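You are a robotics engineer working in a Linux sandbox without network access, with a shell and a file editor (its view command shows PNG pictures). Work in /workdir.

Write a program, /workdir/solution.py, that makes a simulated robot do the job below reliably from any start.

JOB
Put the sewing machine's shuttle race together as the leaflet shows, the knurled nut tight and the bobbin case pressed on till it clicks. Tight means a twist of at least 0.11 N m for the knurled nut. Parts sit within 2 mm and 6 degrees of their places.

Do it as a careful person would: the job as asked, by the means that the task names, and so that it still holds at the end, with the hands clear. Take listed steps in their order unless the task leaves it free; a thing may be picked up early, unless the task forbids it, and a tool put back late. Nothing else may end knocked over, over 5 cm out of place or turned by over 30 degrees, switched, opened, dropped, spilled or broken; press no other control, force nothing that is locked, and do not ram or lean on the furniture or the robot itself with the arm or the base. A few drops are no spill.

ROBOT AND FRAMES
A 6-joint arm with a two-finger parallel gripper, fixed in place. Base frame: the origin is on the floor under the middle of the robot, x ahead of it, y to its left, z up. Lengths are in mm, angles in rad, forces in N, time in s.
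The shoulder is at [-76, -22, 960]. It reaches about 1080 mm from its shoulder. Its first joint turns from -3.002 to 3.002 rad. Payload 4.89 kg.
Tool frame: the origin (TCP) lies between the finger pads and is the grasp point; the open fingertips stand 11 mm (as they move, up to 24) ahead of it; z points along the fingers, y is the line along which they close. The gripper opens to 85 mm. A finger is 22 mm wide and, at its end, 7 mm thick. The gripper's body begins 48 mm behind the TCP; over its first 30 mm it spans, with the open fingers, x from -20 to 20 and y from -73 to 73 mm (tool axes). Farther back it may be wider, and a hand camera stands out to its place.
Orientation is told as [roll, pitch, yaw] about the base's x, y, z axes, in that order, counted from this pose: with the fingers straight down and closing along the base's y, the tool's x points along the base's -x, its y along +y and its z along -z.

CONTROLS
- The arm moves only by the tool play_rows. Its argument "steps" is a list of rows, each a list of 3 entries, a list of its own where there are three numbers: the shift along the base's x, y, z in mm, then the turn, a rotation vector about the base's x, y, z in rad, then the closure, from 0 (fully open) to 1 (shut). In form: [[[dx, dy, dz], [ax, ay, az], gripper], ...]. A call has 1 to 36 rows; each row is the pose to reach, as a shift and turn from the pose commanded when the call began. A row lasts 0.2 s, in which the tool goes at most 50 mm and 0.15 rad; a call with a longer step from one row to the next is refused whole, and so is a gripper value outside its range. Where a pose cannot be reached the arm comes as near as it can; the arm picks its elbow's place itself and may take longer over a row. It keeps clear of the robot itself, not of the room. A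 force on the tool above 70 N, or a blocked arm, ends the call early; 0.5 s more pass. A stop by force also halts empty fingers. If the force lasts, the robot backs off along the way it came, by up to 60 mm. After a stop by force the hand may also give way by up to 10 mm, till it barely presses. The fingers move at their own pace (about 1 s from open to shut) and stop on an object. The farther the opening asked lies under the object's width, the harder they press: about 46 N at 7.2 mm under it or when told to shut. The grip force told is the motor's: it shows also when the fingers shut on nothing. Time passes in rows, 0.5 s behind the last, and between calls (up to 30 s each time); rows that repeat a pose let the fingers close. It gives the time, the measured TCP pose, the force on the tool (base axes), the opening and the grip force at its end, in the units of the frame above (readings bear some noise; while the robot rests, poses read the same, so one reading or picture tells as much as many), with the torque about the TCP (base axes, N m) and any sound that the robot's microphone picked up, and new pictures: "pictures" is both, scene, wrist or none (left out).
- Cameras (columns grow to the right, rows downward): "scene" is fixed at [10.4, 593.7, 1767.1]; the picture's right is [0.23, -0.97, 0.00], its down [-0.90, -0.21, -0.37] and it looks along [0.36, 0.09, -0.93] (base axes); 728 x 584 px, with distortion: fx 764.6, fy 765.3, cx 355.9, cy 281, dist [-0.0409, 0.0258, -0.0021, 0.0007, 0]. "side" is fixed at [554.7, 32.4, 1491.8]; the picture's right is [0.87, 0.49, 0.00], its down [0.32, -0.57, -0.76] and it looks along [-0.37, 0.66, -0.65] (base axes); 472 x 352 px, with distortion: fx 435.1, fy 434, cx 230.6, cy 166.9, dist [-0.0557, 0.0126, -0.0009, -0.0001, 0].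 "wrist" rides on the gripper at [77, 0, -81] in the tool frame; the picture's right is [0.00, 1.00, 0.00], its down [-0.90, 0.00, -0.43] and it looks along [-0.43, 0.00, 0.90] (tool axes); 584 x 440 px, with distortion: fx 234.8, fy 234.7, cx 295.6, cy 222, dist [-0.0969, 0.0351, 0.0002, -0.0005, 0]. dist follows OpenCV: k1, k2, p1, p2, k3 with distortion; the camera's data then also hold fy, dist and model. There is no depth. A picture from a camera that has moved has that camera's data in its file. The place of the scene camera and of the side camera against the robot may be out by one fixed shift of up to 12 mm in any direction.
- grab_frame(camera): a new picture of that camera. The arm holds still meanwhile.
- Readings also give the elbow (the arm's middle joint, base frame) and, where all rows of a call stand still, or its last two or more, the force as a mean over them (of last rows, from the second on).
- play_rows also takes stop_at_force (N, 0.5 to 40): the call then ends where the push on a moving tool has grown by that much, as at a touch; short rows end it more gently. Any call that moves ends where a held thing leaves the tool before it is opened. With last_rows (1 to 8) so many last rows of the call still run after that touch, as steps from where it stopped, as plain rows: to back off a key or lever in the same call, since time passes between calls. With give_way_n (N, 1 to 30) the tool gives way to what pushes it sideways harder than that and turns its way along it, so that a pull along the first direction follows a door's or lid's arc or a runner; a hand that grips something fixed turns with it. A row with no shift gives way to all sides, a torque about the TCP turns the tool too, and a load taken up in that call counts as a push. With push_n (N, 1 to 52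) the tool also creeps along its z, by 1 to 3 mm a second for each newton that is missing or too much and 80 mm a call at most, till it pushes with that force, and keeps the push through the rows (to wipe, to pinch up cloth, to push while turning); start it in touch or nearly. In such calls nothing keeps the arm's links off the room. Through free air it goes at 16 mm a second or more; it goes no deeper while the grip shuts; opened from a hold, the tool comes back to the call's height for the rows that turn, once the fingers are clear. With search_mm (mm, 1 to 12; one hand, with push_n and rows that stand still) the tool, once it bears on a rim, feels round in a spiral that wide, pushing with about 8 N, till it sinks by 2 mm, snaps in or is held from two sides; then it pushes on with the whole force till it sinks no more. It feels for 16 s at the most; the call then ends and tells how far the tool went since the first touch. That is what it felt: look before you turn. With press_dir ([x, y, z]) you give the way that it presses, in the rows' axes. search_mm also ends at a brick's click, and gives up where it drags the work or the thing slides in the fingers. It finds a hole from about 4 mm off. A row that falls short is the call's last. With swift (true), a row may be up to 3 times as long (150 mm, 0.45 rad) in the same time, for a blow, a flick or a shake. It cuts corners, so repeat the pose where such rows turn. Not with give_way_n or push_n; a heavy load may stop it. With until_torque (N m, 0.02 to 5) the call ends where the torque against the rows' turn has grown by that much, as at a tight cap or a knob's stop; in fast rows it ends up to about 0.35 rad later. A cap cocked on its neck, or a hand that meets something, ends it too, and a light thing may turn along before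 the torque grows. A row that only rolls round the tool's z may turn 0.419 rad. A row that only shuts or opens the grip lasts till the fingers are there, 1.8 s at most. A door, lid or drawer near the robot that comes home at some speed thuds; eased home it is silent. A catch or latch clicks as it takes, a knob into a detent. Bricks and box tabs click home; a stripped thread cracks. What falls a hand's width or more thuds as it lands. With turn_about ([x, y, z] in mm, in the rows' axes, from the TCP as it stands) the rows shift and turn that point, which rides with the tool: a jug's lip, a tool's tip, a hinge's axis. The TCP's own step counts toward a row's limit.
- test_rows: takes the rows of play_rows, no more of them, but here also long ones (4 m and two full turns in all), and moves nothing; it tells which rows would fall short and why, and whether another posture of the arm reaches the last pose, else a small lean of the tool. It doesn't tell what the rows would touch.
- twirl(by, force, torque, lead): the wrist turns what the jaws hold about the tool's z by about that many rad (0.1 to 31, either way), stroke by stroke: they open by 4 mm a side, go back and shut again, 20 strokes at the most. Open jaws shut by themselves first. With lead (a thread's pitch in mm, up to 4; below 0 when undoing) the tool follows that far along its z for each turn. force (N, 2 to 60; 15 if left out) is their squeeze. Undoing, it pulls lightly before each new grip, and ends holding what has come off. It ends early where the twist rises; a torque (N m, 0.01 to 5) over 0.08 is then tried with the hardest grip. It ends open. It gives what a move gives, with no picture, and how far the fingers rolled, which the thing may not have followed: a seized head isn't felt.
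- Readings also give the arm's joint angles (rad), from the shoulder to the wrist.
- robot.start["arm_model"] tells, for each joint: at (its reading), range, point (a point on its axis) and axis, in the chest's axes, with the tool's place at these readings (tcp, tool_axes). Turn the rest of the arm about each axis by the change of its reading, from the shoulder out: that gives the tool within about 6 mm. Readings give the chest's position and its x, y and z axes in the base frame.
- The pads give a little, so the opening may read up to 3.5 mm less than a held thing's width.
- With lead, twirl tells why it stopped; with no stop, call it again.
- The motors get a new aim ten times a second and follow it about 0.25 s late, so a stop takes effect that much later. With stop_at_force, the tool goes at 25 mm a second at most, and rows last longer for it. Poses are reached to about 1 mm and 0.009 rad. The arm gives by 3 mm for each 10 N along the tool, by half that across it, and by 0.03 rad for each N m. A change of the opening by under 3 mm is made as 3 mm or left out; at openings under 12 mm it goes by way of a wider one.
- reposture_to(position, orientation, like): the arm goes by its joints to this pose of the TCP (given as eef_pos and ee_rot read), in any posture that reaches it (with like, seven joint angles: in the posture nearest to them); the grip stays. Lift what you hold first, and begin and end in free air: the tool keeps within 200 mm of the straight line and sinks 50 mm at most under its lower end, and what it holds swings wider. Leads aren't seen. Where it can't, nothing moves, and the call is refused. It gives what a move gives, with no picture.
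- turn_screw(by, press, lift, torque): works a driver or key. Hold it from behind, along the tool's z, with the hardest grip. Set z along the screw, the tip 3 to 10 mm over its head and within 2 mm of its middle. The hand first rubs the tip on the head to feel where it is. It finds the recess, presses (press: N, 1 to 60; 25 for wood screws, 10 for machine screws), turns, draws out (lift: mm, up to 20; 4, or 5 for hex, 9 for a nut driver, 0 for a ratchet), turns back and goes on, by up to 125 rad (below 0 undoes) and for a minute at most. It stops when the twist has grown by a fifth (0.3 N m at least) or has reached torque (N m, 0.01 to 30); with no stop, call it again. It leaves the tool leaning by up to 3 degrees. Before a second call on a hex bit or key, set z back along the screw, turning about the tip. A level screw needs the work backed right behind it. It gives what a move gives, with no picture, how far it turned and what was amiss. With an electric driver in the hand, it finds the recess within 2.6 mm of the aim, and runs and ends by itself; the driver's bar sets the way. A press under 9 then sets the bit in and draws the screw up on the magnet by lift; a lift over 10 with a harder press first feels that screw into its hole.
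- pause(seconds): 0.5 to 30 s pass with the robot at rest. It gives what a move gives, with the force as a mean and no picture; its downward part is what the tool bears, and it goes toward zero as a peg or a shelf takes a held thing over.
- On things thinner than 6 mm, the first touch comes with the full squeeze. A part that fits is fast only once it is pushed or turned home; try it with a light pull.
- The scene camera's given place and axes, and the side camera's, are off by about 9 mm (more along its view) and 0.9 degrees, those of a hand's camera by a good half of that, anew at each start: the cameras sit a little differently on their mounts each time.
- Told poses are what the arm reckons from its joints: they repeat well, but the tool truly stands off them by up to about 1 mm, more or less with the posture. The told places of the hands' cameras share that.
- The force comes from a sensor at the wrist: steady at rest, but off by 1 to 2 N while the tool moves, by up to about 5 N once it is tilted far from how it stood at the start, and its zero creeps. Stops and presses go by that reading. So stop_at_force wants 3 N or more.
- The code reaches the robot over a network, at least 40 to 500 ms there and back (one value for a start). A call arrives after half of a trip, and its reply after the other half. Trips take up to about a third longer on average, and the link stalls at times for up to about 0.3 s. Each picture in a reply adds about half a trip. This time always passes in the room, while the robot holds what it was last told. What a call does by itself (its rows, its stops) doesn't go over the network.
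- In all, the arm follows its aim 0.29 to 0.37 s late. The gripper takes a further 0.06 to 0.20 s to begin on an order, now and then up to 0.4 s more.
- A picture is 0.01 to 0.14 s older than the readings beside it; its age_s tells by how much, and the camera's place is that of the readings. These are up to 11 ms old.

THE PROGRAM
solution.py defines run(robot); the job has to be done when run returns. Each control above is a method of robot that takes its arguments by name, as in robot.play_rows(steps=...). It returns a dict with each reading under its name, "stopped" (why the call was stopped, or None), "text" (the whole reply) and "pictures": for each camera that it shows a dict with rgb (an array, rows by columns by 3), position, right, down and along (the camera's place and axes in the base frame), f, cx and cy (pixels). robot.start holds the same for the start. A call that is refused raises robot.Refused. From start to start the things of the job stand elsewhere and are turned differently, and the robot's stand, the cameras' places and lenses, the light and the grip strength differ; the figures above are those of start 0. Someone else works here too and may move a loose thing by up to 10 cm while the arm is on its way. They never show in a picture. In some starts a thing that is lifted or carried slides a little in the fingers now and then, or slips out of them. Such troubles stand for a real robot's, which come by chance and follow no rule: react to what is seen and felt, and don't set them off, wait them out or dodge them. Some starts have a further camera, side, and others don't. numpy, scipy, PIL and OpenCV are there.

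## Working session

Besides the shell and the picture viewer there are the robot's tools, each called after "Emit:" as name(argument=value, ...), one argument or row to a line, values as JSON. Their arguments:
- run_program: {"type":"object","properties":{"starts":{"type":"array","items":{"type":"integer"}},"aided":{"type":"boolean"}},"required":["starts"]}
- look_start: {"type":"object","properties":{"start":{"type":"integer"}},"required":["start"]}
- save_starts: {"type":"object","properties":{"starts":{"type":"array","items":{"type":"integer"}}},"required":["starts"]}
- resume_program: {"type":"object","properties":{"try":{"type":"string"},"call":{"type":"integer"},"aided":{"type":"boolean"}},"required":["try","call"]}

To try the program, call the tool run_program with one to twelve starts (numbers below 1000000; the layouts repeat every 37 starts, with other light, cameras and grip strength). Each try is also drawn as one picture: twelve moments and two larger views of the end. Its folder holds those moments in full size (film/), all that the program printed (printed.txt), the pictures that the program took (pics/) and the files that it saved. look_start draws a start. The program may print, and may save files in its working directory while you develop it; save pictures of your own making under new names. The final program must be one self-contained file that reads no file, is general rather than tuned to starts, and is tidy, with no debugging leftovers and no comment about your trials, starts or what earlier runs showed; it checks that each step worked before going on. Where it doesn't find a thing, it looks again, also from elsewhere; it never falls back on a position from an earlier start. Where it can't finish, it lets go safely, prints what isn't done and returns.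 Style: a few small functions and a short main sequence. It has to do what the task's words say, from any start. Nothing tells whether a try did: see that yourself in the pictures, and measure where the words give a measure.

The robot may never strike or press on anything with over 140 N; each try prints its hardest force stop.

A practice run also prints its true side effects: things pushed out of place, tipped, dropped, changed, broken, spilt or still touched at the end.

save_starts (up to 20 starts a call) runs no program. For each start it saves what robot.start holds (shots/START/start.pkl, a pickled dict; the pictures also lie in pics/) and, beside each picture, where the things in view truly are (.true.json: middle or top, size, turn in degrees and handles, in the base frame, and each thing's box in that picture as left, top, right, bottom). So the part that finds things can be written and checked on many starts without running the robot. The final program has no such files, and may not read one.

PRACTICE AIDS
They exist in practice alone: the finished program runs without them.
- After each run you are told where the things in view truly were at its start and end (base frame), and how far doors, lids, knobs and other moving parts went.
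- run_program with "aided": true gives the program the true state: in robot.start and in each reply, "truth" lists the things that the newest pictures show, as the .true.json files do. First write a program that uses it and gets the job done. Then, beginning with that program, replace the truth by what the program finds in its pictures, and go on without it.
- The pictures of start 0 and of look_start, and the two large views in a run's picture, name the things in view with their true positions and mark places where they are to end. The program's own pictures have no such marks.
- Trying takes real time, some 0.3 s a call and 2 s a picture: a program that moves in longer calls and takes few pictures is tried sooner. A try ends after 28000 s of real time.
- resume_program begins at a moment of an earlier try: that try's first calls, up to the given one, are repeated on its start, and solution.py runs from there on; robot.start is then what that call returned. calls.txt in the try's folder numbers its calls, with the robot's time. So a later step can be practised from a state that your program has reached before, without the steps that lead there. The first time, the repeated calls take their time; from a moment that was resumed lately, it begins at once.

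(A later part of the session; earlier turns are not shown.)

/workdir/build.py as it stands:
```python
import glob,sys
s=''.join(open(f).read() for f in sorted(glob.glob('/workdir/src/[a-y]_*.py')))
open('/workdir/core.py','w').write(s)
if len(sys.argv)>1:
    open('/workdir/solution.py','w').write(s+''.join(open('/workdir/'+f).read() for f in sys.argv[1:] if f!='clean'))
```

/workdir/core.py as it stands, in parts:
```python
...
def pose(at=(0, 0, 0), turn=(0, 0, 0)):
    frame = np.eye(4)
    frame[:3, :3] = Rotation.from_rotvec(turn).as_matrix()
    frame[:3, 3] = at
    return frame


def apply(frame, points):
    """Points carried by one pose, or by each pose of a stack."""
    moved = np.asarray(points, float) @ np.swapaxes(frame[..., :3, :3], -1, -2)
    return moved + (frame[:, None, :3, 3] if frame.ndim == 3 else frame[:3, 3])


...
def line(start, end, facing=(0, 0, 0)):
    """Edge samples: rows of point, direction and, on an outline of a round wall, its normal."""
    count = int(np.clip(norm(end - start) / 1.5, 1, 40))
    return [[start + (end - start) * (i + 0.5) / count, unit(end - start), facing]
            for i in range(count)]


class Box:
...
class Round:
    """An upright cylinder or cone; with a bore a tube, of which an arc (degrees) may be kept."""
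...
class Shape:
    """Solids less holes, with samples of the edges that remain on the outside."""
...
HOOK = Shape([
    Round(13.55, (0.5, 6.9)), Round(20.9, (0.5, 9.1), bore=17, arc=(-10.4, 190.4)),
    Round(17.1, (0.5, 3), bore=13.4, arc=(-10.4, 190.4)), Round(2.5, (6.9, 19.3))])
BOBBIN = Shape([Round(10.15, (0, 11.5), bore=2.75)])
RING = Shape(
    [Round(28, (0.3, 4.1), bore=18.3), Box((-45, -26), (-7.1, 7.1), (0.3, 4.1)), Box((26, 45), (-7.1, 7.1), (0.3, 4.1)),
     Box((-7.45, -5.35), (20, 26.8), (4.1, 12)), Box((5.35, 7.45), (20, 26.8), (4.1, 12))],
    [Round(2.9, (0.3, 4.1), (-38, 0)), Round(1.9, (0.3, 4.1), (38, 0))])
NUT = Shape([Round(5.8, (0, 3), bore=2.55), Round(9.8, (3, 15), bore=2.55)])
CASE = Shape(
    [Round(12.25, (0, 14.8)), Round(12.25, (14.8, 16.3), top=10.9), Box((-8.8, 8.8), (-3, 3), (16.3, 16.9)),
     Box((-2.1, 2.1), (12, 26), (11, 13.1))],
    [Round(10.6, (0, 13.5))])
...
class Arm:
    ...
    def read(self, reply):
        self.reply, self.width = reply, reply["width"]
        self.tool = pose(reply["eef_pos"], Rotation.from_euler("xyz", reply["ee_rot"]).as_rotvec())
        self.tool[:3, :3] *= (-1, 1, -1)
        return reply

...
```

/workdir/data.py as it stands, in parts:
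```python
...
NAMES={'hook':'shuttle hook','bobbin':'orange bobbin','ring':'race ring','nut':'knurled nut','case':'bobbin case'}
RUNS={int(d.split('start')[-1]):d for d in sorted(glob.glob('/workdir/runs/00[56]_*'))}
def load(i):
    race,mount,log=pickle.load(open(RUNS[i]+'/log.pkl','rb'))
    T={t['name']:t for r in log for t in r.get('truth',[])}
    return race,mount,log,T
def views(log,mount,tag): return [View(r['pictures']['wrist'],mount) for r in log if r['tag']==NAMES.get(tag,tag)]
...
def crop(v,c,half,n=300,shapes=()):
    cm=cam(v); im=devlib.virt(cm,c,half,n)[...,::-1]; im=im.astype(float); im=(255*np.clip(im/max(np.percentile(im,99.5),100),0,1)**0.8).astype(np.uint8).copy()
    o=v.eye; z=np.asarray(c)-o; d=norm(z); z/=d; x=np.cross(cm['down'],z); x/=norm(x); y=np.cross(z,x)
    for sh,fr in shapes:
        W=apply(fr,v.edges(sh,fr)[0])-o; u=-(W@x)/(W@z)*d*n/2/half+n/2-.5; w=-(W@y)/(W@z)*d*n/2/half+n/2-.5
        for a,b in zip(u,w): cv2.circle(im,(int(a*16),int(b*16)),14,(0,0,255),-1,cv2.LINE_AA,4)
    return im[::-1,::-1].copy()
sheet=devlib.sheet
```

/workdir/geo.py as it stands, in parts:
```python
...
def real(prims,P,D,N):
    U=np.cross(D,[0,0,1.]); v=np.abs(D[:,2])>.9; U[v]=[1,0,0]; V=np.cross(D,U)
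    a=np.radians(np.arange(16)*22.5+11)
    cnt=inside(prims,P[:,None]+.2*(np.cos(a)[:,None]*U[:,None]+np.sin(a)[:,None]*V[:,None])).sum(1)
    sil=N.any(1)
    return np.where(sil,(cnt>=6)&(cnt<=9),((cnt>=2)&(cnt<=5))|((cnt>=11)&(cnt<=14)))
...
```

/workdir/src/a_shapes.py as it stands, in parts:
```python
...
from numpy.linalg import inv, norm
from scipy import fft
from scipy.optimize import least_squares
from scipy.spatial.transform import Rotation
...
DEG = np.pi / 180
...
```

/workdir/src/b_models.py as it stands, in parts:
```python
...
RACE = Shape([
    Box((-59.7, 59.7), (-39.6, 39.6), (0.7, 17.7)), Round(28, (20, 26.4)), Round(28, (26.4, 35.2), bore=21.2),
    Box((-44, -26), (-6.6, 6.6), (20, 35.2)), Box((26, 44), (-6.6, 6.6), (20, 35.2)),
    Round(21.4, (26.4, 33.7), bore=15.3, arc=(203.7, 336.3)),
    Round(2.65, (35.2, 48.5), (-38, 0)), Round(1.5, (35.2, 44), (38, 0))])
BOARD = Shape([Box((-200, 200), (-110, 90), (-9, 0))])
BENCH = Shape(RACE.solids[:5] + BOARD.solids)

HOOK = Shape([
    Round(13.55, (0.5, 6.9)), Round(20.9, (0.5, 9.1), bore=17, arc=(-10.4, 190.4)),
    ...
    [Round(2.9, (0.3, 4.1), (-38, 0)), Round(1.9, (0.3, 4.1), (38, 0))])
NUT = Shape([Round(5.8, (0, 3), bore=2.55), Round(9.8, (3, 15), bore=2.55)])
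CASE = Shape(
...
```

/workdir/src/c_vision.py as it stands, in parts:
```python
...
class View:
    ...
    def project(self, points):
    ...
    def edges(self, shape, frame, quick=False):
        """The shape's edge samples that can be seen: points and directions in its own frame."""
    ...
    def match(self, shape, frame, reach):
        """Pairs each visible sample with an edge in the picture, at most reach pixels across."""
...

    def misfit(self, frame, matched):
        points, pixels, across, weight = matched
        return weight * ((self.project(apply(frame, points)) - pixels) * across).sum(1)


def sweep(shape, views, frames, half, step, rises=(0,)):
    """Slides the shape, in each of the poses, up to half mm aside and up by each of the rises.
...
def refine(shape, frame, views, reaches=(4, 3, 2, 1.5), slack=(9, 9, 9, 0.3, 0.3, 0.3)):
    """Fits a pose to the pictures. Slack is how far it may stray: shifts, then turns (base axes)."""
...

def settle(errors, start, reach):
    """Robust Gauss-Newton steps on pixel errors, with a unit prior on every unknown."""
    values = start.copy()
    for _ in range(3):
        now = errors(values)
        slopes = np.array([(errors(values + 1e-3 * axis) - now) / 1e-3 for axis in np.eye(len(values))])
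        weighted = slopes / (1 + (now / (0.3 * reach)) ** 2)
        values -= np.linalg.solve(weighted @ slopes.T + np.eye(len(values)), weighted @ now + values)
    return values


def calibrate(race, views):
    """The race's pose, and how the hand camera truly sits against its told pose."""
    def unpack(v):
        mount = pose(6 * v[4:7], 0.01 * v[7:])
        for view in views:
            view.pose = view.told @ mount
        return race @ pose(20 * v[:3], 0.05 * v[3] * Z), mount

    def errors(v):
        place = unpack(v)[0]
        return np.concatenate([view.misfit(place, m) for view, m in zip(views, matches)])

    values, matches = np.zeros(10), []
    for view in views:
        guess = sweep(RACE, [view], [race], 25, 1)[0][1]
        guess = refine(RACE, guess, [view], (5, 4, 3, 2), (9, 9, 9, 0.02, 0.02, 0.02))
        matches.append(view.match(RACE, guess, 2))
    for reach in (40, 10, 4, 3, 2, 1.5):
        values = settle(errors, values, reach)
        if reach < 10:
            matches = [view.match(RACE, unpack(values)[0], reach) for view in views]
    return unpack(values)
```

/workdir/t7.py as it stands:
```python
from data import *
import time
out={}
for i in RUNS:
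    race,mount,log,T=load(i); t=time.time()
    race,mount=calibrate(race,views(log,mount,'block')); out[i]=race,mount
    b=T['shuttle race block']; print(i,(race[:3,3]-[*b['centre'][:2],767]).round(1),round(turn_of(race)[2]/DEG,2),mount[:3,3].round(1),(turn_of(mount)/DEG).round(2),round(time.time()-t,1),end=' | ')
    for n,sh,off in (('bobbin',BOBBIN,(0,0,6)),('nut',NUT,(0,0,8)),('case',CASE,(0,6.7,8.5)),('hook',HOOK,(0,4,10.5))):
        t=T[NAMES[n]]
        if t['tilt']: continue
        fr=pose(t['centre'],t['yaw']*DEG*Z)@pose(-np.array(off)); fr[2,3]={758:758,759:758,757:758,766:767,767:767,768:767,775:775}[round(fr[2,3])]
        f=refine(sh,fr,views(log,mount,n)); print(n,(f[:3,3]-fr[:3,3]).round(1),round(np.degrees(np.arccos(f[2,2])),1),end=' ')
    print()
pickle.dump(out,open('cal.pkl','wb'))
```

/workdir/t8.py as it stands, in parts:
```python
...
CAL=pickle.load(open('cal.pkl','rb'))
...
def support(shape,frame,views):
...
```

View /workdir/v/a.png

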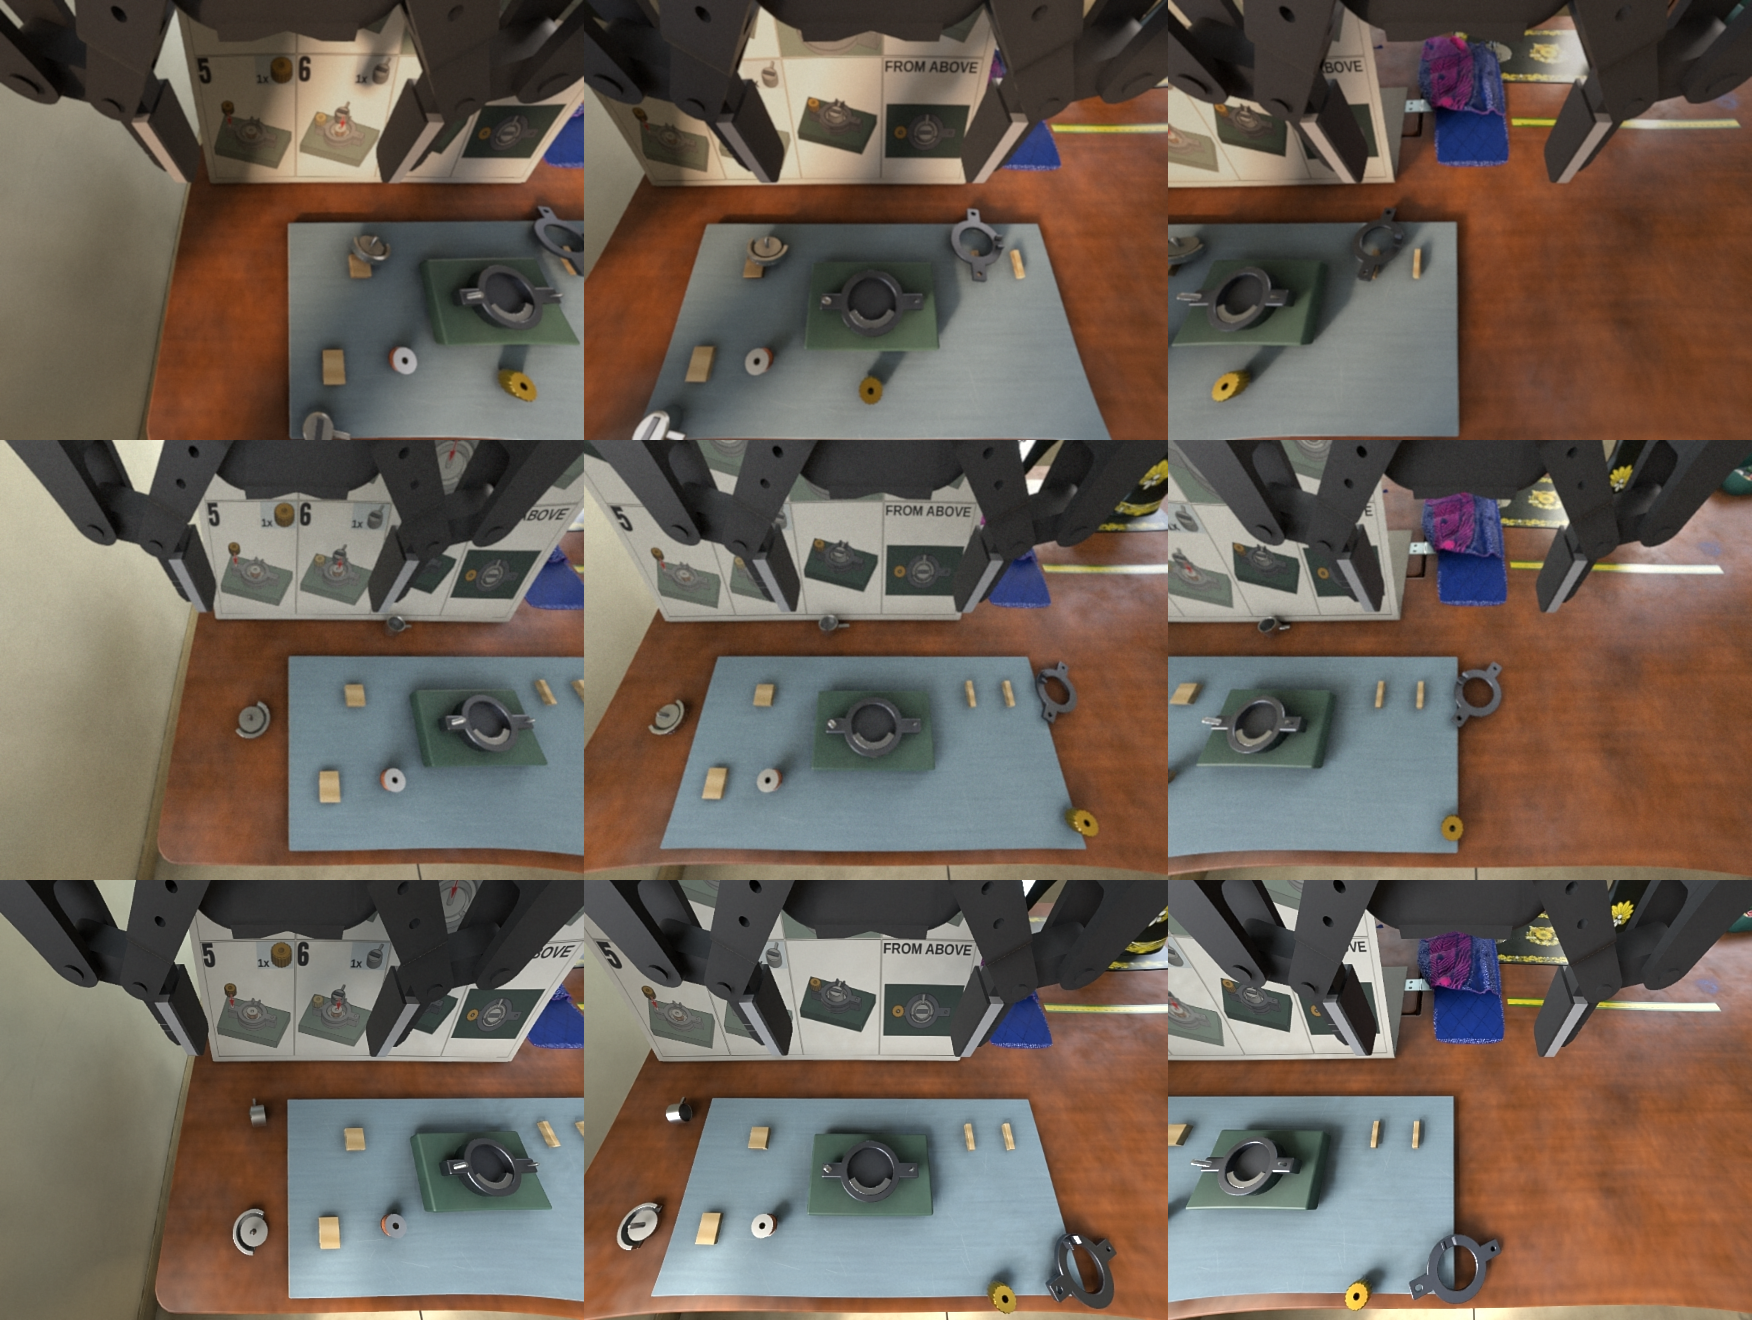

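```bash
cd /workdir && cat > t9.py <<'E'
from t8 import *
ims=[]
for i in (2,24,30,34):
    race,mount,log,T=load(i); race,mount=CAL[i]; vs=views(log,mount,'scan')+views(log,mount,'bobbin')[1:2]
    for v,(x0,y0) in ((vs[0],(-190,-90)),(vs[0],(-160,0)),(vs[2],(95,0))):
        g=np.stack([*np.meshgrid(x0+np.arange(400)/5,y0+80-np.arange(400)/5),np.full((400,400),8)],-1)
        im=cv2.remap(v.lens['rgb'],v.project(apply(race,g)).astype(np.float32),None,cv2.INTER_CUBIC)[...,::-1].copy()
        for k in range(-200,200,10):
            if x0<=k<x0+80: cv2.line(im,((k-x0)*5,0),((k-x0)*5,400),(0,0,255) if k%50==0 else (90,90,90),1); cv2.putText(im,str(k),((k-x0)*5,12),0,.4,(255,255,255))
            if y0<=k<y0+80: cv2.line(im,(0,(y0+80-k)*5),(400,(y0+80-k)*5),(0,0,255) if k%50==0 else (90,90,90),1); cv2.putText(im,str(k),(0,(y0+80-k)*5),0,.4,(255,255,255))
        ims.append(im)
cv2.imwrite('v/a.png',sheet([ims[3*j+k] for k in range(3) for j in range(4)],4))
E
python3 t9.py
```

```text
(no output)
```

View /workdir/v/a.png

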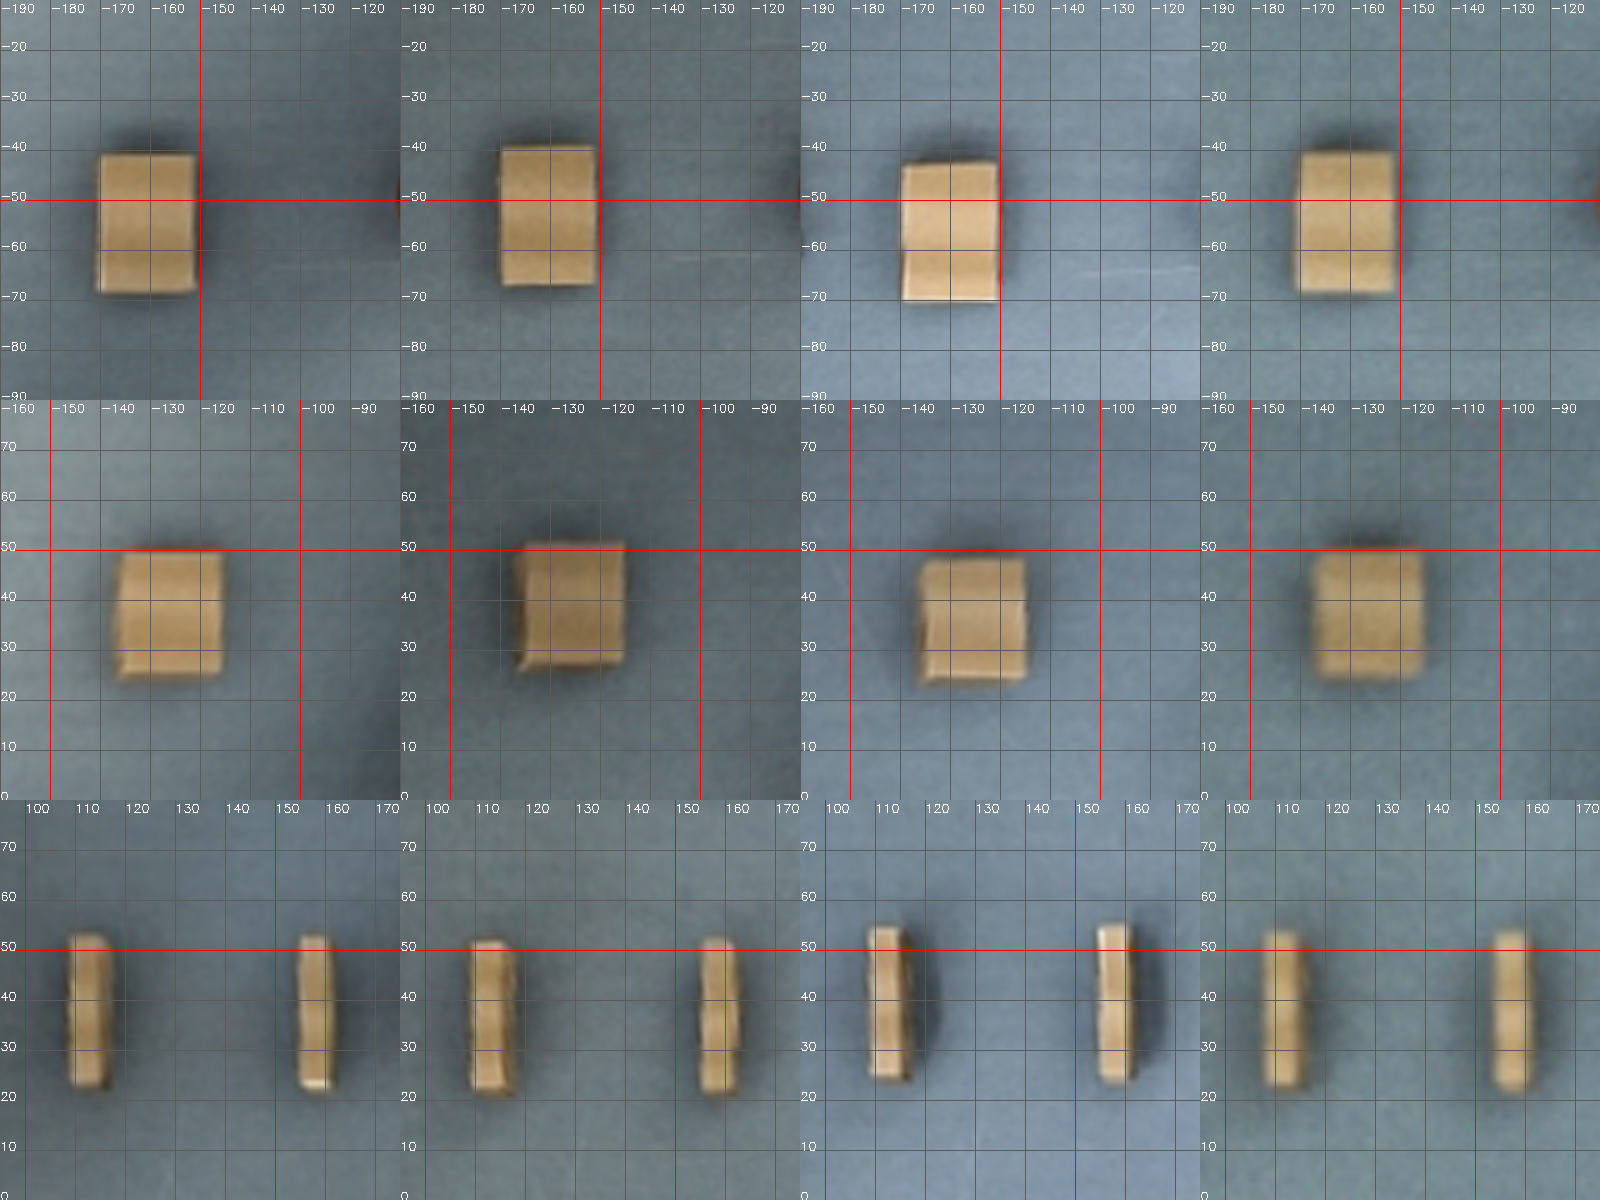

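```bash
cd /workdir && python3 - <<'E'
s=open('src/b_models.py').read()
s=s.replace('''BOARD = Shape([Box((-200, 200), (-110, 90), (-9, 0))])
BENCH = Shape(RACE.solids[:5] + BOARD.solids)''','''BOARD = Shape([
    Box((-200, 200), (-110, 90), (-9, 0)), Box((-170, -150), (-69, -41), (0, 8)),
    Box((-135, -115), (26, 50), (0, 8)), Box((109, 115), (23, 53), (0, 8)), Box((155, 161), (23, 53), (0, 8))])
BENCH = Shape(RACE.solids + BOARD.solids)''')
open('src/b_models.py','w').write(s)
s=open('src/c_vision.py').read()
a=s.index('def calibrate')
s=s[:a]+'''def calibrate(race, views):
    """The race's pose, and how the hand camera truly sits against its told pose."""
    def unpack(v):
        mount = pose(6 * v[4:7], 0.01 * v[7:])
        for view in views:
            view.pose = view.told @ mount
        return race @ pose(20 * v[:3], 0.05 * v[3] * Z), mount

    def errors(v):
        place = unpack(v)[0]
        return np.concatenate([view.misfit(place, m) for view, m in zip(views, matches)])

    values, matches = np.zeros(10), []
    for view in views:
        guess = sweep(RACE, [view], [race], 25, 1)[0][1]
        guess = refine(RACE, guess, [view], (5, 4, 3, 2), (9, 9, 9, 0.02, 0.02, 0.02))
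        matches.append(view.match(RACE, guess, 2))
    for reach in (40, 10, 4, 4, 3, 2, 1.5):
        values = settle(errors, values, reach)
        if reach < 10:
            matches = [view.match(BENCH, unpack(values)[0], reach) for view in views]
    return unpack(values)
'''
open('src/c_vision.py','w').write(s)
E
python3 build.py; sed -i "s/calibrate(race,views(log,mount,'block'))/calibrate(race,views(log,mount,'block')+views(log,mount,'first'))/" t7.py; python3 t7.py
```

```text
0 [-0.1  0.6 -0.3] -44.89 [-0.5  7.1  7.1] [ 0.21  0.22 -0.06] 1.1 | bobbin [-0.2  0.6  1.1] 1.0 nut [-0.3  0.4  0.4] 3.1 case [0.2 0.5 0.4] 1.8 
1 [0.2 0.3 0.2] -89.95 [-0.9  3.5 -4.8] [ 0.21 -0.1   0.49] 1.0 | bobbin [ 1.  -0.   0.5] 3.3 nut [0.6 0.3 0.3] 1.2 case [0.6 0.9 0.1] 0.7 hook [0.5 0.4 0.9] 1.4 
10 [ 0.2 -0.7  0.3] -44.86 [-5.1  2.1  5.3] [-0.15  0.34 -0.19] 1.2 | bobbin [-0.2 -0.1  0.6] 1.7 case [-0.3 -0.5  0.3] 0.3 hook [ 0.3 -1.1  1.1] 0.1 
13 [0.2 0.3 0.8] -44.89 [ -2.1  -2.6 -15. ] [0.26 0.04 0.27] 1.1 | bobbin [0.9 0.4 1.6] 4.0 nut [ 0.9 -0.1  1.4] 4.4 hook [-0.5  0.1  1. ] 0.4 
15 [-0.1  1.1 -0.5] -89.94 [-2.   1.5 -1.5] [ 0.29 -0.32  0.22] 1.2 | bobbin [-0.4  1.2 -0.5] 1.6 case [ 0.3  0.9 -0.8] 0.9 
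17 [0.8 0.6 0.4] -44.77 [-1.  -4.  -6.6] [ 0.18  0.34 -0.06] 1.0 | bobbin [1.6 1.4 0.9] 4.6 nut [0.3 0.4 0.7] 0.4 hook [0.4 0.7 0.7] 0.1 
18 [ 0.3 -0.5 -0.2] -45.05 [-0.2  0.9 -5.1] [ 0.3  -0.11 -0.05] 1.1 | bobbin [0.9 0.2 0.4] 4.4 nut [ 0.5 -0.6 -0.6] 3.8 case [-0.5  0.  -0.2] 0.7 hook [ 0.9  0.4 -0.1] 1.6 
2 [ 1.3 -0.2 -0. ] -44.79 [  3.    0.8 -11.3] [ 0.21  0.26 -0.08] 1.0 | bobbin [ 1.  -0.1  0.3] 2.2 nut [1.3 0.3 0.6] 2.8 hook [0.3 0.2 0.2] 1.5 
23 [ 0.1 -0.3  1.1] -44.99 [ -8.8   0.1 -12.2] [0.3 0.2 0.2] 1.1 | bobbin [-0.3  0.2  2.1] 1.3 nut [ 0.3 -0.3  1.8] 1.6 case [ 0.7 -0.4  1.5] 0.7 
24 [-0.1 -0.   0.9] -44.77 [-1.3 -2.5  0.8] [-0.41  0.1  -0.29] 1.0 | bobbin [-0.1 -0.5  1. ] 0.6 nut [0.6 0.2 1.7] 4.0 hook [ 0.1 -0.3  1.4] 0.3 
30 [-0.2 -0.5 -0.1] -44.91 [ 1.2 -0.8 -1.8] [-0.04  0.51  0.59] 1.2 | bobbin [-0.3  0.   0.1] 0.3 nut [ 0.2 -1.3  0.7] 4.8 case [ 0.2 -1.  -0.2] 0.7 
31 [ 0.8  0.1 -0. ] -44.91 [-0.4  1.9 -6.5] [ 0.46 -0.1  -0.34] 1.1 | bobbin [1.  0.4 0.2] 0.5 nut [-0.   1.   0.3] 2.2 hook [0.2 0.9 0.1] 0.8 
34 [-0.3 -0.4 -0.6] -44.97 [  2.5  -1.4 -11.1] [ 0.18 -0.11  0.02] 1.2 | bobbin [-1.1 -1.1  0.1] 2.5 nut [ 0.3 -0.8  0.2] 2.4 hook [ 0.3 -1.1  0.4] 0.8 
```

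```bash
cd /workdir && python3 - <<'E'
s=open('src/c_vision.py').read()
s=s.replace('''    def misfit(self, frame, matched):''','''    def support(self, shape, frame):
        """Pixels of the shape's edges that the picture bears out, and pixels of them in view."""
        points, ways = self.edges(shape, frame)
        pixels = self.project(apply(frame, points))
        along = (self.project(apply(frame, points + ways)) - pixels) @ (1, 1j)
        seen = ndimage.map_coordinates(self.grain, pixels.T[::-1], order=1)
        return np.array([-(seen * (along * np.sign(along)).conj()).real.sum(), np.abs(along).sum() + 1e-6])

    def misfit(self, frame, matched):''')
s=s.replace('''def settle(''','''def agreement(shape, frame, views):
    """How well the pictures bear a pose out: 0.6 and more where it is right."""
    return np.divide(*np.sum([view.support(shape, frame) for view in views], 0))


def settle(''')
open('src/c_vision.py','w').write(s)
s=open('src/a_shapes.py').read()
s=s.replace('from scipy import fft\nfrom scipy.optimize import least_squares','from scipy import fft, ndimage')
open('src/a_shapes.py','w').write(s)
E
python3 build.py; cat > t10.py <<'E'
from data import *
import time,sys
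CAL=pickle.load(open('cal.pkl','rb'))
def lying(shape,lean,heading,spin):
    frame=pose(turn=heading*DEG*Z)@pose(turn=lean*DEG*X)@pose(turn=spin*DEG*Z)
    frame[:3,3]=-apply(frame,shape.middle)*(1,1,0)-apply(frame,shape.points)[:,2].min()*Z
    return frame
R=range(0,360,15)
def tilted(lean,n,step): return [(lean,h,s-h) for h in range(0,360,360//n) for s in range(0,360,step)]
H={'hook':(HOOK,[(0,h,0) for h in R]+[(150,h,180) for h in R]+tilted(22,8,20)),
'ring':(RING,[(0,h,0) for h in range(0,360,10)]+[(170,h,0) for h in range(0,360,10)]+tilted(14,6,10)),
'case':(CASE,[(l,h,0) for h in R for l in (0,180)]+[(90,h,s) for h in R for s in (-115,115)]+tilted(24,6,20)),
'nut':(NUT,[(0,0,0),(180,0,0)]+[(l,h,0) for h in R for l in (25,90)]),
'bobbin':(BOBBIN,[(0,0,0)]+[(90,h,0) for h in R[:12]]+[(25,h,0) for h in R[::2]])}
H={k:(s,[lying(s,*a) for a in l]) for k,(s,l) in H.items()}
def identify(name,vs,at):
    shape,hyp=H[name]
    hits=sweep(shape,vs,[pose(at)@h for h in hyp],20,1,np.arange(-12,10,2.5))
    keep=[]
    for sc,f in hits:
        if all(norm(f[:3,:3]-k[:3,:3])>.45 for k in keep): keep.append(f)
        if len(keep)==6: break
    fits=[refine(shape,f,vs) for f in keep]
    return sorted([(agreement(shape,f,vs),f,j) for j,f in enumerate(fits)],key=lambda h:-h[0])
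if __name__=='__main__':
  rng=np.random.default_rng(0); res={}
  for i in list(RUNS)[int(sys.argv[1])::2]:
    race,mount,log,T=load(i); race,mount=CAL[i]; t0=time.time(); s=f'{i:2d} '
    for name in H:
        vs=views(log,mount,name); t=T[NAMES[name]]; at=np.array([*t['centre'][:2]+rng.uniform(-8,8,2),race[2,3]])
        r=identify(name,vs,at); sc,f,j=r[0]; off={'hook':(0,4,10.5),'case':(0,6.7,8.5),'nut':(0,0,8)}.get(name,(0,0,6))
        other=[h[0] for h in r if norm(h[1][:3,2]-f[:3,2])>.3 or (name in('hook','ring','case') and norm(h[1][:3,0]-f[:3,0])>.3)]
        wrong=max((identify(n,vs,at)[0][0],n) for n in H if n!=name and (len(sys.argv)>2)) if len(sys.argv)>2 else (0,'')
        s+=f"| {name[:3]} {sc:.2f}/{max(other+[0]):.2f} #{j} d{norm(apply(f,off)-t['centre']):.1f} t{np.arccos(f[2,2])/DEG:3.0f}/{t['tilt']:<3d}"+(f" w{wrong[0]:.2f}{wrong[1][:1]}" if wrong[0] else '')
        res[i,name]=f
    print(s,round(time.time()-t0),flush=True)
  pickle.dump(res,open(f'fits{sys.argv[1]}.pkl','wb'))
E
export OMP_NUM_THREADS=1; (python3 t10.py 0 w > o0.txt & python3 t10.py 1 w > o1.txt; wait); cat o0.txt o1.txt
```

```text
 0 | hoo 0.65/0.65 #1 d1.2 t 26/26  w0.38n| rin 0.55/0.42 #2 d0.9 t 10/10  w0.44c| cas 0.64/0.58 #0 d0.8 t  2/0   w0.49b| nut 0.74/0.65 #0 d0.3 t  4/0   w0.67b| bob 0.63/0.00 #0 d1.3 t  1/0   w0.62n 24
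10 | hoo 0.64/0.58 #0 d2.0 t  0/0   w0.33c| rin 0.72/0.71 #2 d6.5 t172/8   w0.30n| cas 0.68/0.58 #0 d0.6 t  0/0   w0.47b| nut 0.59/0.48 #0 d2.2 t 90/90  w0.48b| bob 0.67/0.00 #0 d0.6 t  2/0   w0.66n 25
15 | hoo 0.64/0.58 #0 d1.4 t 17/17  w0.34b| rin 0.73/0.51 #0 d8.1 t163/17  w0.39n| cas 0.69/0.63 #0 d1.6 t  1/0   w0.45b| nut 0.42/0.41 #0 d1.7 t 88/90  w0.39b| bob 0.82/0.00 #0 d1.2 t  2/0   w0.75n 23
18 | hoo 0.62/0.61 #0 d0.9 t  1/0   w0.42c| rin 0.66/0.53 #1 d1.2 t 19/20  w0.48n| cas 0.64/0.55 #0 d0.9 t  1/0   w0.52b| nut 0.79/0.54 #0 d0.9 t  4/0   w0.77b| bob 0.78/0.00 #1 d0.6 t  4/0   w0.80n 24
23 | hoo 0.61/0.56 #1 d2.4 t 20/21  w0.35n| rin 0.55/0.53 #1 d6.4 t169/10  w0.33b| cas 0.77/0.66 #0 d1.3 t  1/0   w0.59b| nut 0.69/0.48 #0 d1.8 t  7/0   w0.69b| bob 0.73/0.60 #5 d2.0 t  2/0   w0.72n 23
30 | hoo 0.74/0.54 #3 d0.9 t 19/19  w0.38n| rin 0.62/0.62 #5 d5.1 t176/10  w0.35b| cas 0.72/0.65 #0 d1.1 t  1/0   w0.52b| nut 0.48/0.42 #0 d1.0 t  4/0   w0.47b| bob 0.72/0.57 #0 d0.3 t  0/0   w0.67n 24
34 | hoo 0.70/0.65 #0 d1.5 t  1/0   w0.36c| rin 0.72/0.70 #2 d7.4 t171/9   w0.28h| cas 0.64/0.54 #0 d0.6 t179/180 w0.57b| nut 0.64/0.54 #0 d0.9 t  3/0   w0.61b| bob 0.66/0.00 #1 d1.4 t  2/0   w0.65n 24
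 1 | hoo 0.65/0.60 #0 d1.4 t  1/0   w0.41b| rin 0.71/0.66 #1 d7.1 t173/7   w0.27b| cas 0.61/0.53 #0 d1.1 t  1/0   w0.42b| nut 0.72/0.47 #0 d0.6 t  1/0   w0.73b| bob 0.70/0.00 #0 d0.9 t  3/0   w0.67n 24
13 | hoo 0.71/0.67 #0 d1.6 t  0/0   w0.35c| rin 0.54/0.49 #0 d2.0 t 10/9   w0.24h| cas 0.61/0.53 #0 d1.1 t 26/26  w0.46n| nut 0.62/0.41 #0 d1.6 t  5/0   w0.61b| bob 0.65/0.53 #4 d2.2 t  6/0   w0.66n 24
17 | hoo 0.60/0.55 #0 d1.6 t  0/0   w0.32c| rin 0.54/0.54 #2 d4.7 t171/14  w0.40b| cas 0.57/0.47 #0 d1.3 t 90/90  w0.34b| nut 0.65/0.44 #0 d0.9 t  0/0   w0.64b| bob 0.66/0.00 #0 d2.0 t  5/0   w0.66n 23
 2 | hoo 0.63/0.58 #0 d1.1 t  1/0   w0.42c| rin 0.71/0.70 #1 d6.8 t165/15  w0.32n| cas 0.65/0.57 #0 d1.7 t180/180 w0.57n| nut 0.74/0.50 #0 d1.2 t  3/0   w0.72b| bob 0.65/0.48 #0 d1.1 t  2/0   w0.63n 24
24 | hoo 0.70/0.64 #0 d2.0 t  0/0   w0.32c| rin 0.68/0.68 #3 d6.0 t179/0   w0.30b| cas 0.69/0.58 #0 d1.0 t179/180 w0.55b| nut 0.62/0.48 #0 d1.7 t  4/0   w0.60b| bob 0.68/0.00 #3 d1.3 t  2/0   w0.66n 23
31 | hoo 0.73/0.71 #0 d1.1 t  1/0   w0.34b| rin 0.61/0.56 #3 d3.9 t174/11  w0.40b| cas 0.39/0.37 #0 d1.0 t  6/90  w0.40n| nut 0.63/0.59 #0 d0.7 t  4/0   w0.61b| bob 0.71/0.58 #1 d0.9 t  1/0   w0.71n 24
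```

```bash
cd /workdir && cat > t4.py <<'E'
from t10 import *
F={**pickle.load(open('fits0.pkl','rb')),**pickle.load(open('fits1.pkl','rb'))}
ims=[]
for i,n,half in ((31,'case',26),(17,'case',26),(15,'nut',18),(30,'nut',18),(17,'ring',50),(13,'ring',50),(23,'ring',50),(0,'ring',50)):
    race,mount,log,T=load(i); race,mount=CAL[i]
    for v in views(log,mount,n): ims.append(crop(v,T[NAMES[n]]['centre'],half,310,[(H[n][0],F[i,n])]))
cv2.imwrite(f'v/a.png',sheet(ims,6))
E
python3 t4.py
```

```text
(no output)
```

View /workdir/v/a.png

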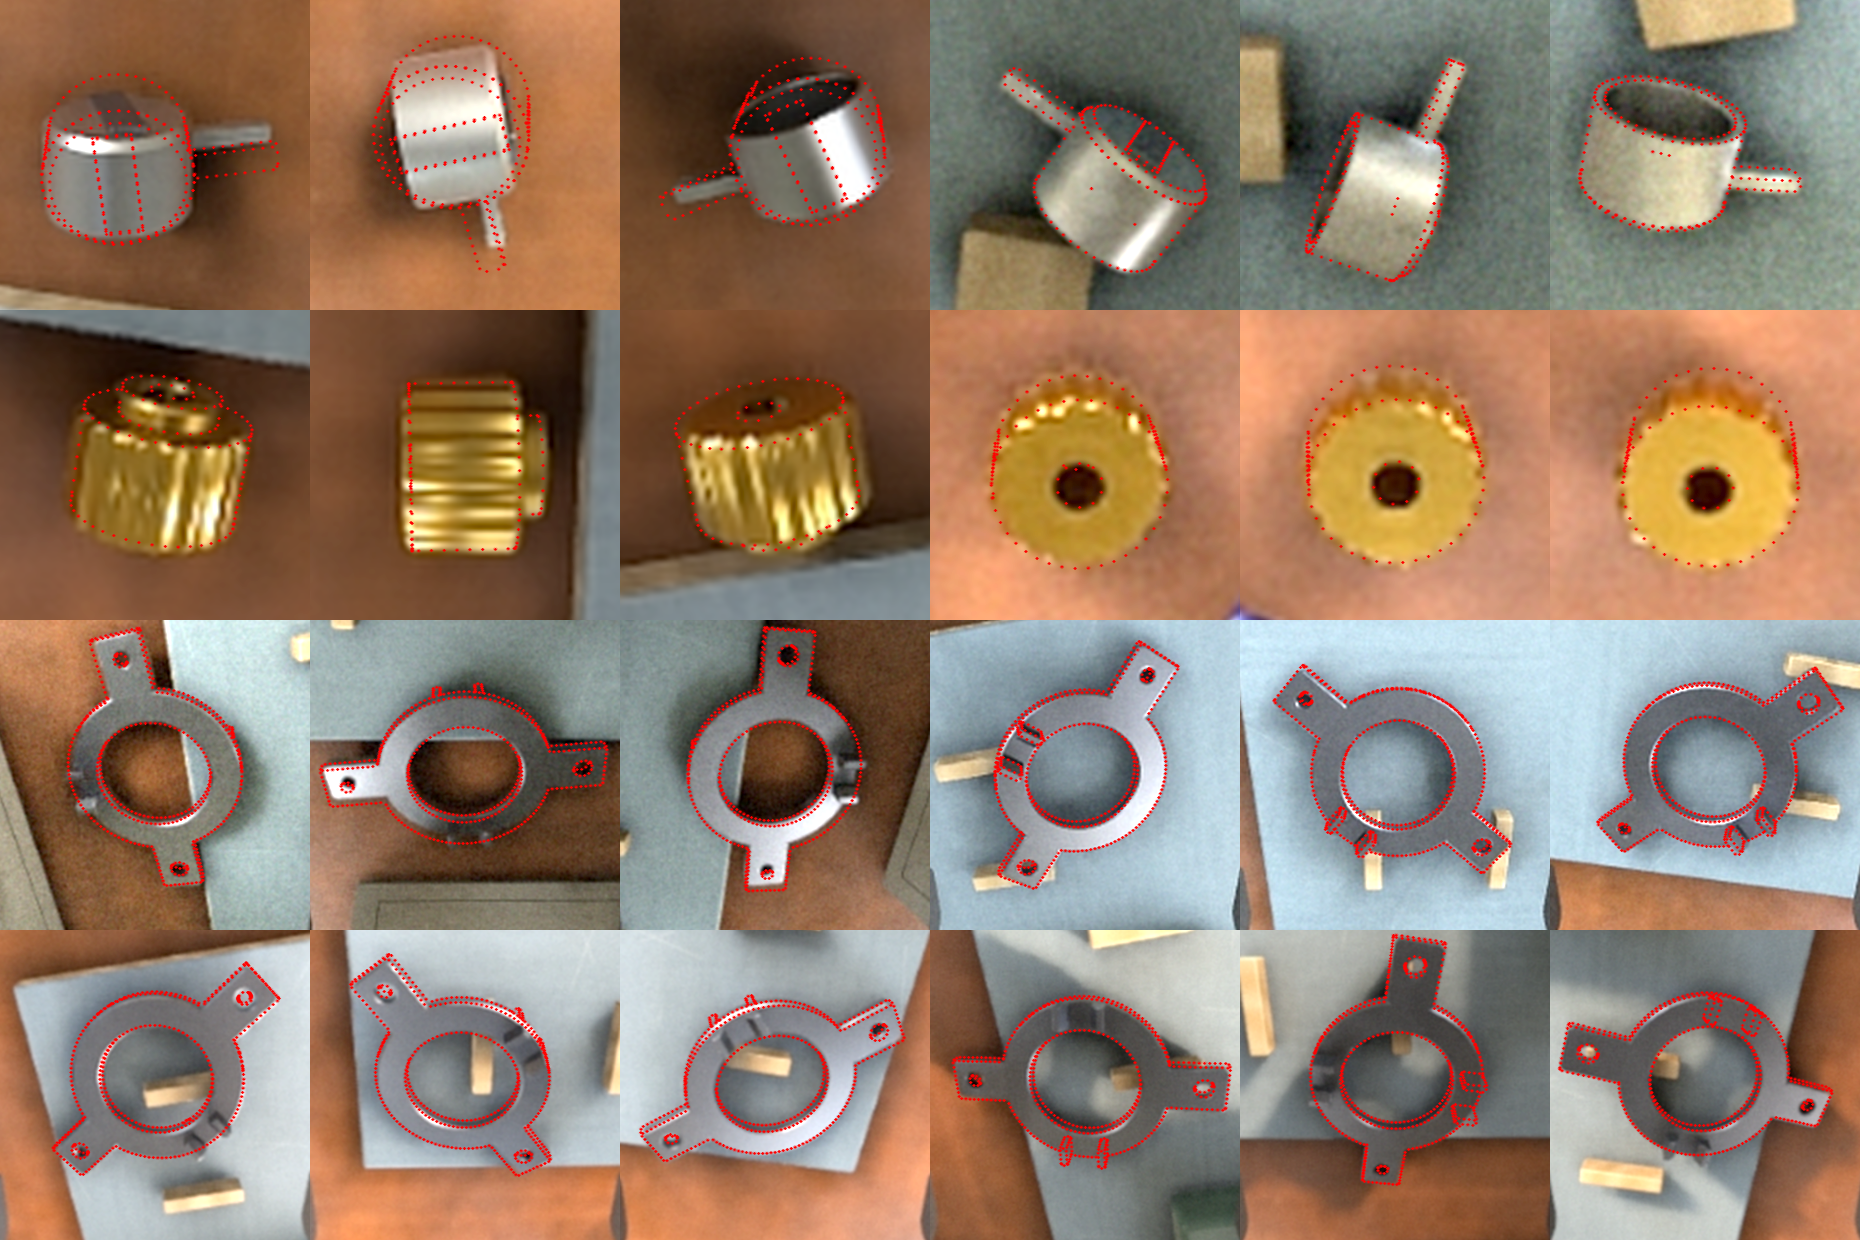

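```bash
cd /workdir && python3 - <<'E'
s=open('src/b_models.py').read()
s=s.replace("Round(9.8, (3, 15), bore=2.55)","Round(9.8, (3, 15.3), bore=2.55)")
open('src/b_models.py','w').write(s)
E
python3 build.py; cat > t10.py <<'E'
from data import *
import time,sys
CAL=pickle.load(open('cal.pkl','rb'))
def lying(shape,lean,heading,spin):
    frame=pose(turn=heading*DEG*Z)@pose(turn=lean*DEG*X)@pose(turn=spin*DEG*Z)
    frame[:3,3]=-apply(frame,shape.middle)*(1,1,0)-apply(frame,shape.points)[:,2].min()*Z
    return frame
R=range(0,360,15)
def tilted(lean,n,step): return [(lean,h,s-h) for h in range(0,360,360//n) for s in range(0,360,step)]
H={'hook':(HOOK,[[(0,h,0) for h in R],[(150,h,180) for h in R],tilted(22,8,20)]),
'ring':(RING,[[(0,h,0) for h in range(0,180,10)],tilted(14,6,10)]),
'case':(CASE,[[(l,h,0) for h in R] for l in (0,180)]+[[(90,h,s) for h in R] for s in (-115,115)]+[tilted(24,6,20)]),
'nut':(NUT,[[(0,0,0)]]+[[(l,h,0) for h in R] for l in (25,90)]),
'bobbin':(BOBBIN,[[(0,0,0)],[(90,h,0) for h in R[:12]],[(25,h,0) for h in R[::2]]])}
H={k:(s,[[lying(s,*a) for a in g] for g in l]) for k,(s,l) in H.items()}
flip=lambda z,ax: pose(2*z*Z,np.pi*ax)
TW={'ring':[pose(turn=np.pi*Z),flip(2.2,X),flip(2.2,Y)],'nut':[flip(9.15,X)],'case':[flip(8,Y)],'hook':[],'bobbin':[]}
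def ev(shape,f,vs):
    a,b=np.sum([v.support(shape,f) for v in vs],0); return a/b,(a-.3*b)/len(vs)
def identify(name,vs,at):
    shape,hyp=H[name]
    starts=[f for g in hyp for sc,f in sweep(shape,vs,[pose(at)@h for h in g],20,1,np.arange(-12,10,2.5))[:2]]
    fits=[refine(shape,f,vs) for f in starts]; best=max(fits,key=lambda f:ev(shape,f,vs)[1])
    tw=[best@t for t in TW[name]]
    if name in('hook','case'):
        tw+=[max([best@pose(turn=a*DEG*Z) for a in np.arange(-30,31,3)],key=lambda f:ev(shape,f,vs)[1])]
    fits+=[refine(shape,f,vs,(2,1.5,1.5)) for f in tw]
    return sorted([(*ev(shape,f,vs),f,j) for j,f in enumerate(fits)],key=lambda h:-h[1])
if __name__=='__main__':
  rng=np.random.default_rng(0); res={}
  for i in list(RUNS)[int(sys.argv[1])::2]:
    race,mount,log,T=load(i); race,mount=CAL[i]; t0=time.time(); s=f'{i:2d} '
    for name in H:
        vs=views(log,mount,name); t=T[NAMES[name]]; at=np.array([*t['centre'][:2]+rng.uniform(-8,8,2),race[2,3]])
        r=identify(name,vs,at); sc,su,f,j=r[0]; off={'hook':(0,4,10.5),'case':(0,6.7,8.5),'nut':(0,0,8)}.get(name,(0,0,6))
        other=[(h[1],np.arccos(h[2][2,2])/DEG) for h in r if norm(h[2][:3,2]-f[:3,2])>.3 or (name in('hook','ring','case') and norm(h[2][:3,0]-f[:3,0])>.3)]+[(0,0)]
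        yaw=f" y{(np.arctan2(f[1,0],f[0,0])/DEG-t['yaw']+180)%360-180:4.0f}" if name in('hook','ring','case') else ''
        s+=f"|{name[:1]} {sc:.2f} {su:3.0f}/{other[0][0]:3.0f}@{other[0][1]:<3.0f} d{norm(apply(f,off)-t['centre']):.1f} t{np.arccos(f[2,2])/DEG:3.0f}/{t['tilt']:<3d}"+yaw
        res[i,name]=f
    print(s,round(time.time()-t0),flush=True)
  pickle.dump(res,open(f'fits{sys.argv[1]}.pkl','wb'))
E
export OMP_NUM_THREADS=1; (python3 t10.py 0 > o0.txt & python3 t10.py 1 > o1.txt; wait); cat o0.txt o1.txt
```

```text
 0 |h 0.67 170/ 67@5   d1.2 t 26/26  y   3|r 0.63 229/225@170 d7.4 t170/10  y 180|c 0.64 185/ 80@180 d0.8 t  2/0   y  -0|n 0.75  61/ 50@22  d0.2 t  4/0  |b 0.63  48/-10@90  d1.3 t  1/0   6
10 |h 0.64 161/144@0   d2.1 t  0/0   y   4|r 0.70 284/284@172 d1.3 t  8/8   y  -0|c 0.68 200/ 71@20  d0.6 t  0/0   y  -0|n 0.61  42/ 24@91  d1.9 t 90/90 |b 0.68  54/ -5@87  d0.6 t  2/0   6
15 |h 0.64 146/  4@157 d1.7 t 17/17  y   4|r 0.57 138/132@169 d6.4 t169/17  y   1|c 0.69 189/159@1   d1.6 t  1/0   y   0|n 0.52  27/ 17@85  d1.8 t 90/90 |b 0.82  70/  5@88  d1.2 t  2/0   6
18 |h 0.62 126/ 79@20  d0.9 t  2/0   y   4|r 0.69 231/230@19  d7.8 t161/20  y  -0|c 0.64 141/100@18  d0.9 t  1/0   y  -0|n 0.79  70/ 50@176 d1.2 t  4/0  |b 0.78  64/  8@89  d0.6 t  4/0   6
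23 |h 0.61  93/  8@154 d2.4 t 20/21  y   2|r 0.61 185/177@171 d6.4 t171/10  y   0|c 0.77 204/ 95@179 d1.3 t  1/0   y   1|n 0.69  53/ 33@171 d1.6 t  6/0  |b 0.72  53/  3@83  d2.1 t  1/0   6
30 |h 0.74 185/ 96@3   d1.1 t 18/19  y   3|r 0.71 255/248@11  d6.7 t170/10  y   0|c 0.72 203/ 89@22  d1.1 t  1/0   y   0|n 0.49  23/  6@175 d0.9 t  4/0  |b 0.67  51/ 31@20  d0.2 t  3/0   6
34 |h 0.70 161/ 33@160 d1.5 t  1/0   y   2|r 0.70 259/255@171 d0.6 t  9/9   y   0|c 0.64  98/ 95@2   d0.6 t179/180 y   0|n 0.64  48/ 33@16  d0.8 t  3/0  |b 0.66  46/ -5@97  d1.4 t  2/0   5
 1 |h 0.65 136/ 97@17  d1.5 t  1/0   y   4|r 0.71 275/269@173 d1.1 t  8/7   y  -0|c 0.61 129/ 93@1   d1.1 t  1/0   y  -0|n 0.72  61/ 36@177 d0.6 t  2/0  |b 0.70  54/ -2@82  d0.9 t  3/0   6
13 |h 0.71 161/ 79@18  d1.7 t  0/0   y  -3|r 0.57 162/158@171 d6.3 t171/9   y  -1|c 0.61 119/ 42@154 d1.1 t 26/26  y   0|n 0.62  37/ 28@18  d1.2 t  5/0  |b 0.63  43/ -5@84  d2.1 t  5/0   6
17 |h 0.60 113/ 70@25  d1.4 t  0/0   y  -1|r 0.56 155/139@14  d4.9 t166/14  y   0|c 0.57  78/ 47@90  d1.3 t 90/90  y   0|n 0.64  49/ 29@178 d0.7 t  1/0  |b 0.66  48/ -2@90  d2.0 t  5/0   6
 2 |h 0.63 141/ 87@22  d0.8 t  2/0   y   3|r 0.70 256/241@165 d1.4 t 15/15  y   0|c 0.66 116/101@1   d1.5 t180/180 y  -1|n 0.73  52/ 38@176 d1.2 t  3/0  |b 0.65  44/ -4@94  d1.1 t  2/0   6
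24 |h 0.70 174/ 36@154 d2.0 t  0/0   y  -1|r 0.68 267/261@180 d1.3 t  0/0   y   0|c 0.69 122/116@0   d1.0 t179/180 y   0|n 0.61  41/ 25@176 d1.5 t  4/0  |b 0.68  53/ -2@86  d1.3 t  2/0   6
31 |h 0.75 185/ 24@144 d1.2 t  1/0   y  -5|r 0.70 246/239@170 d5.4 t170/11  y   0|c 0.62  87/ 64@93  d0.4 t 90/90  y   1|n 0.61  45/ 45@15  d0.6 t  4/0  |b 0.71  55/ 34@17  d0.9 t  1/0   5
```

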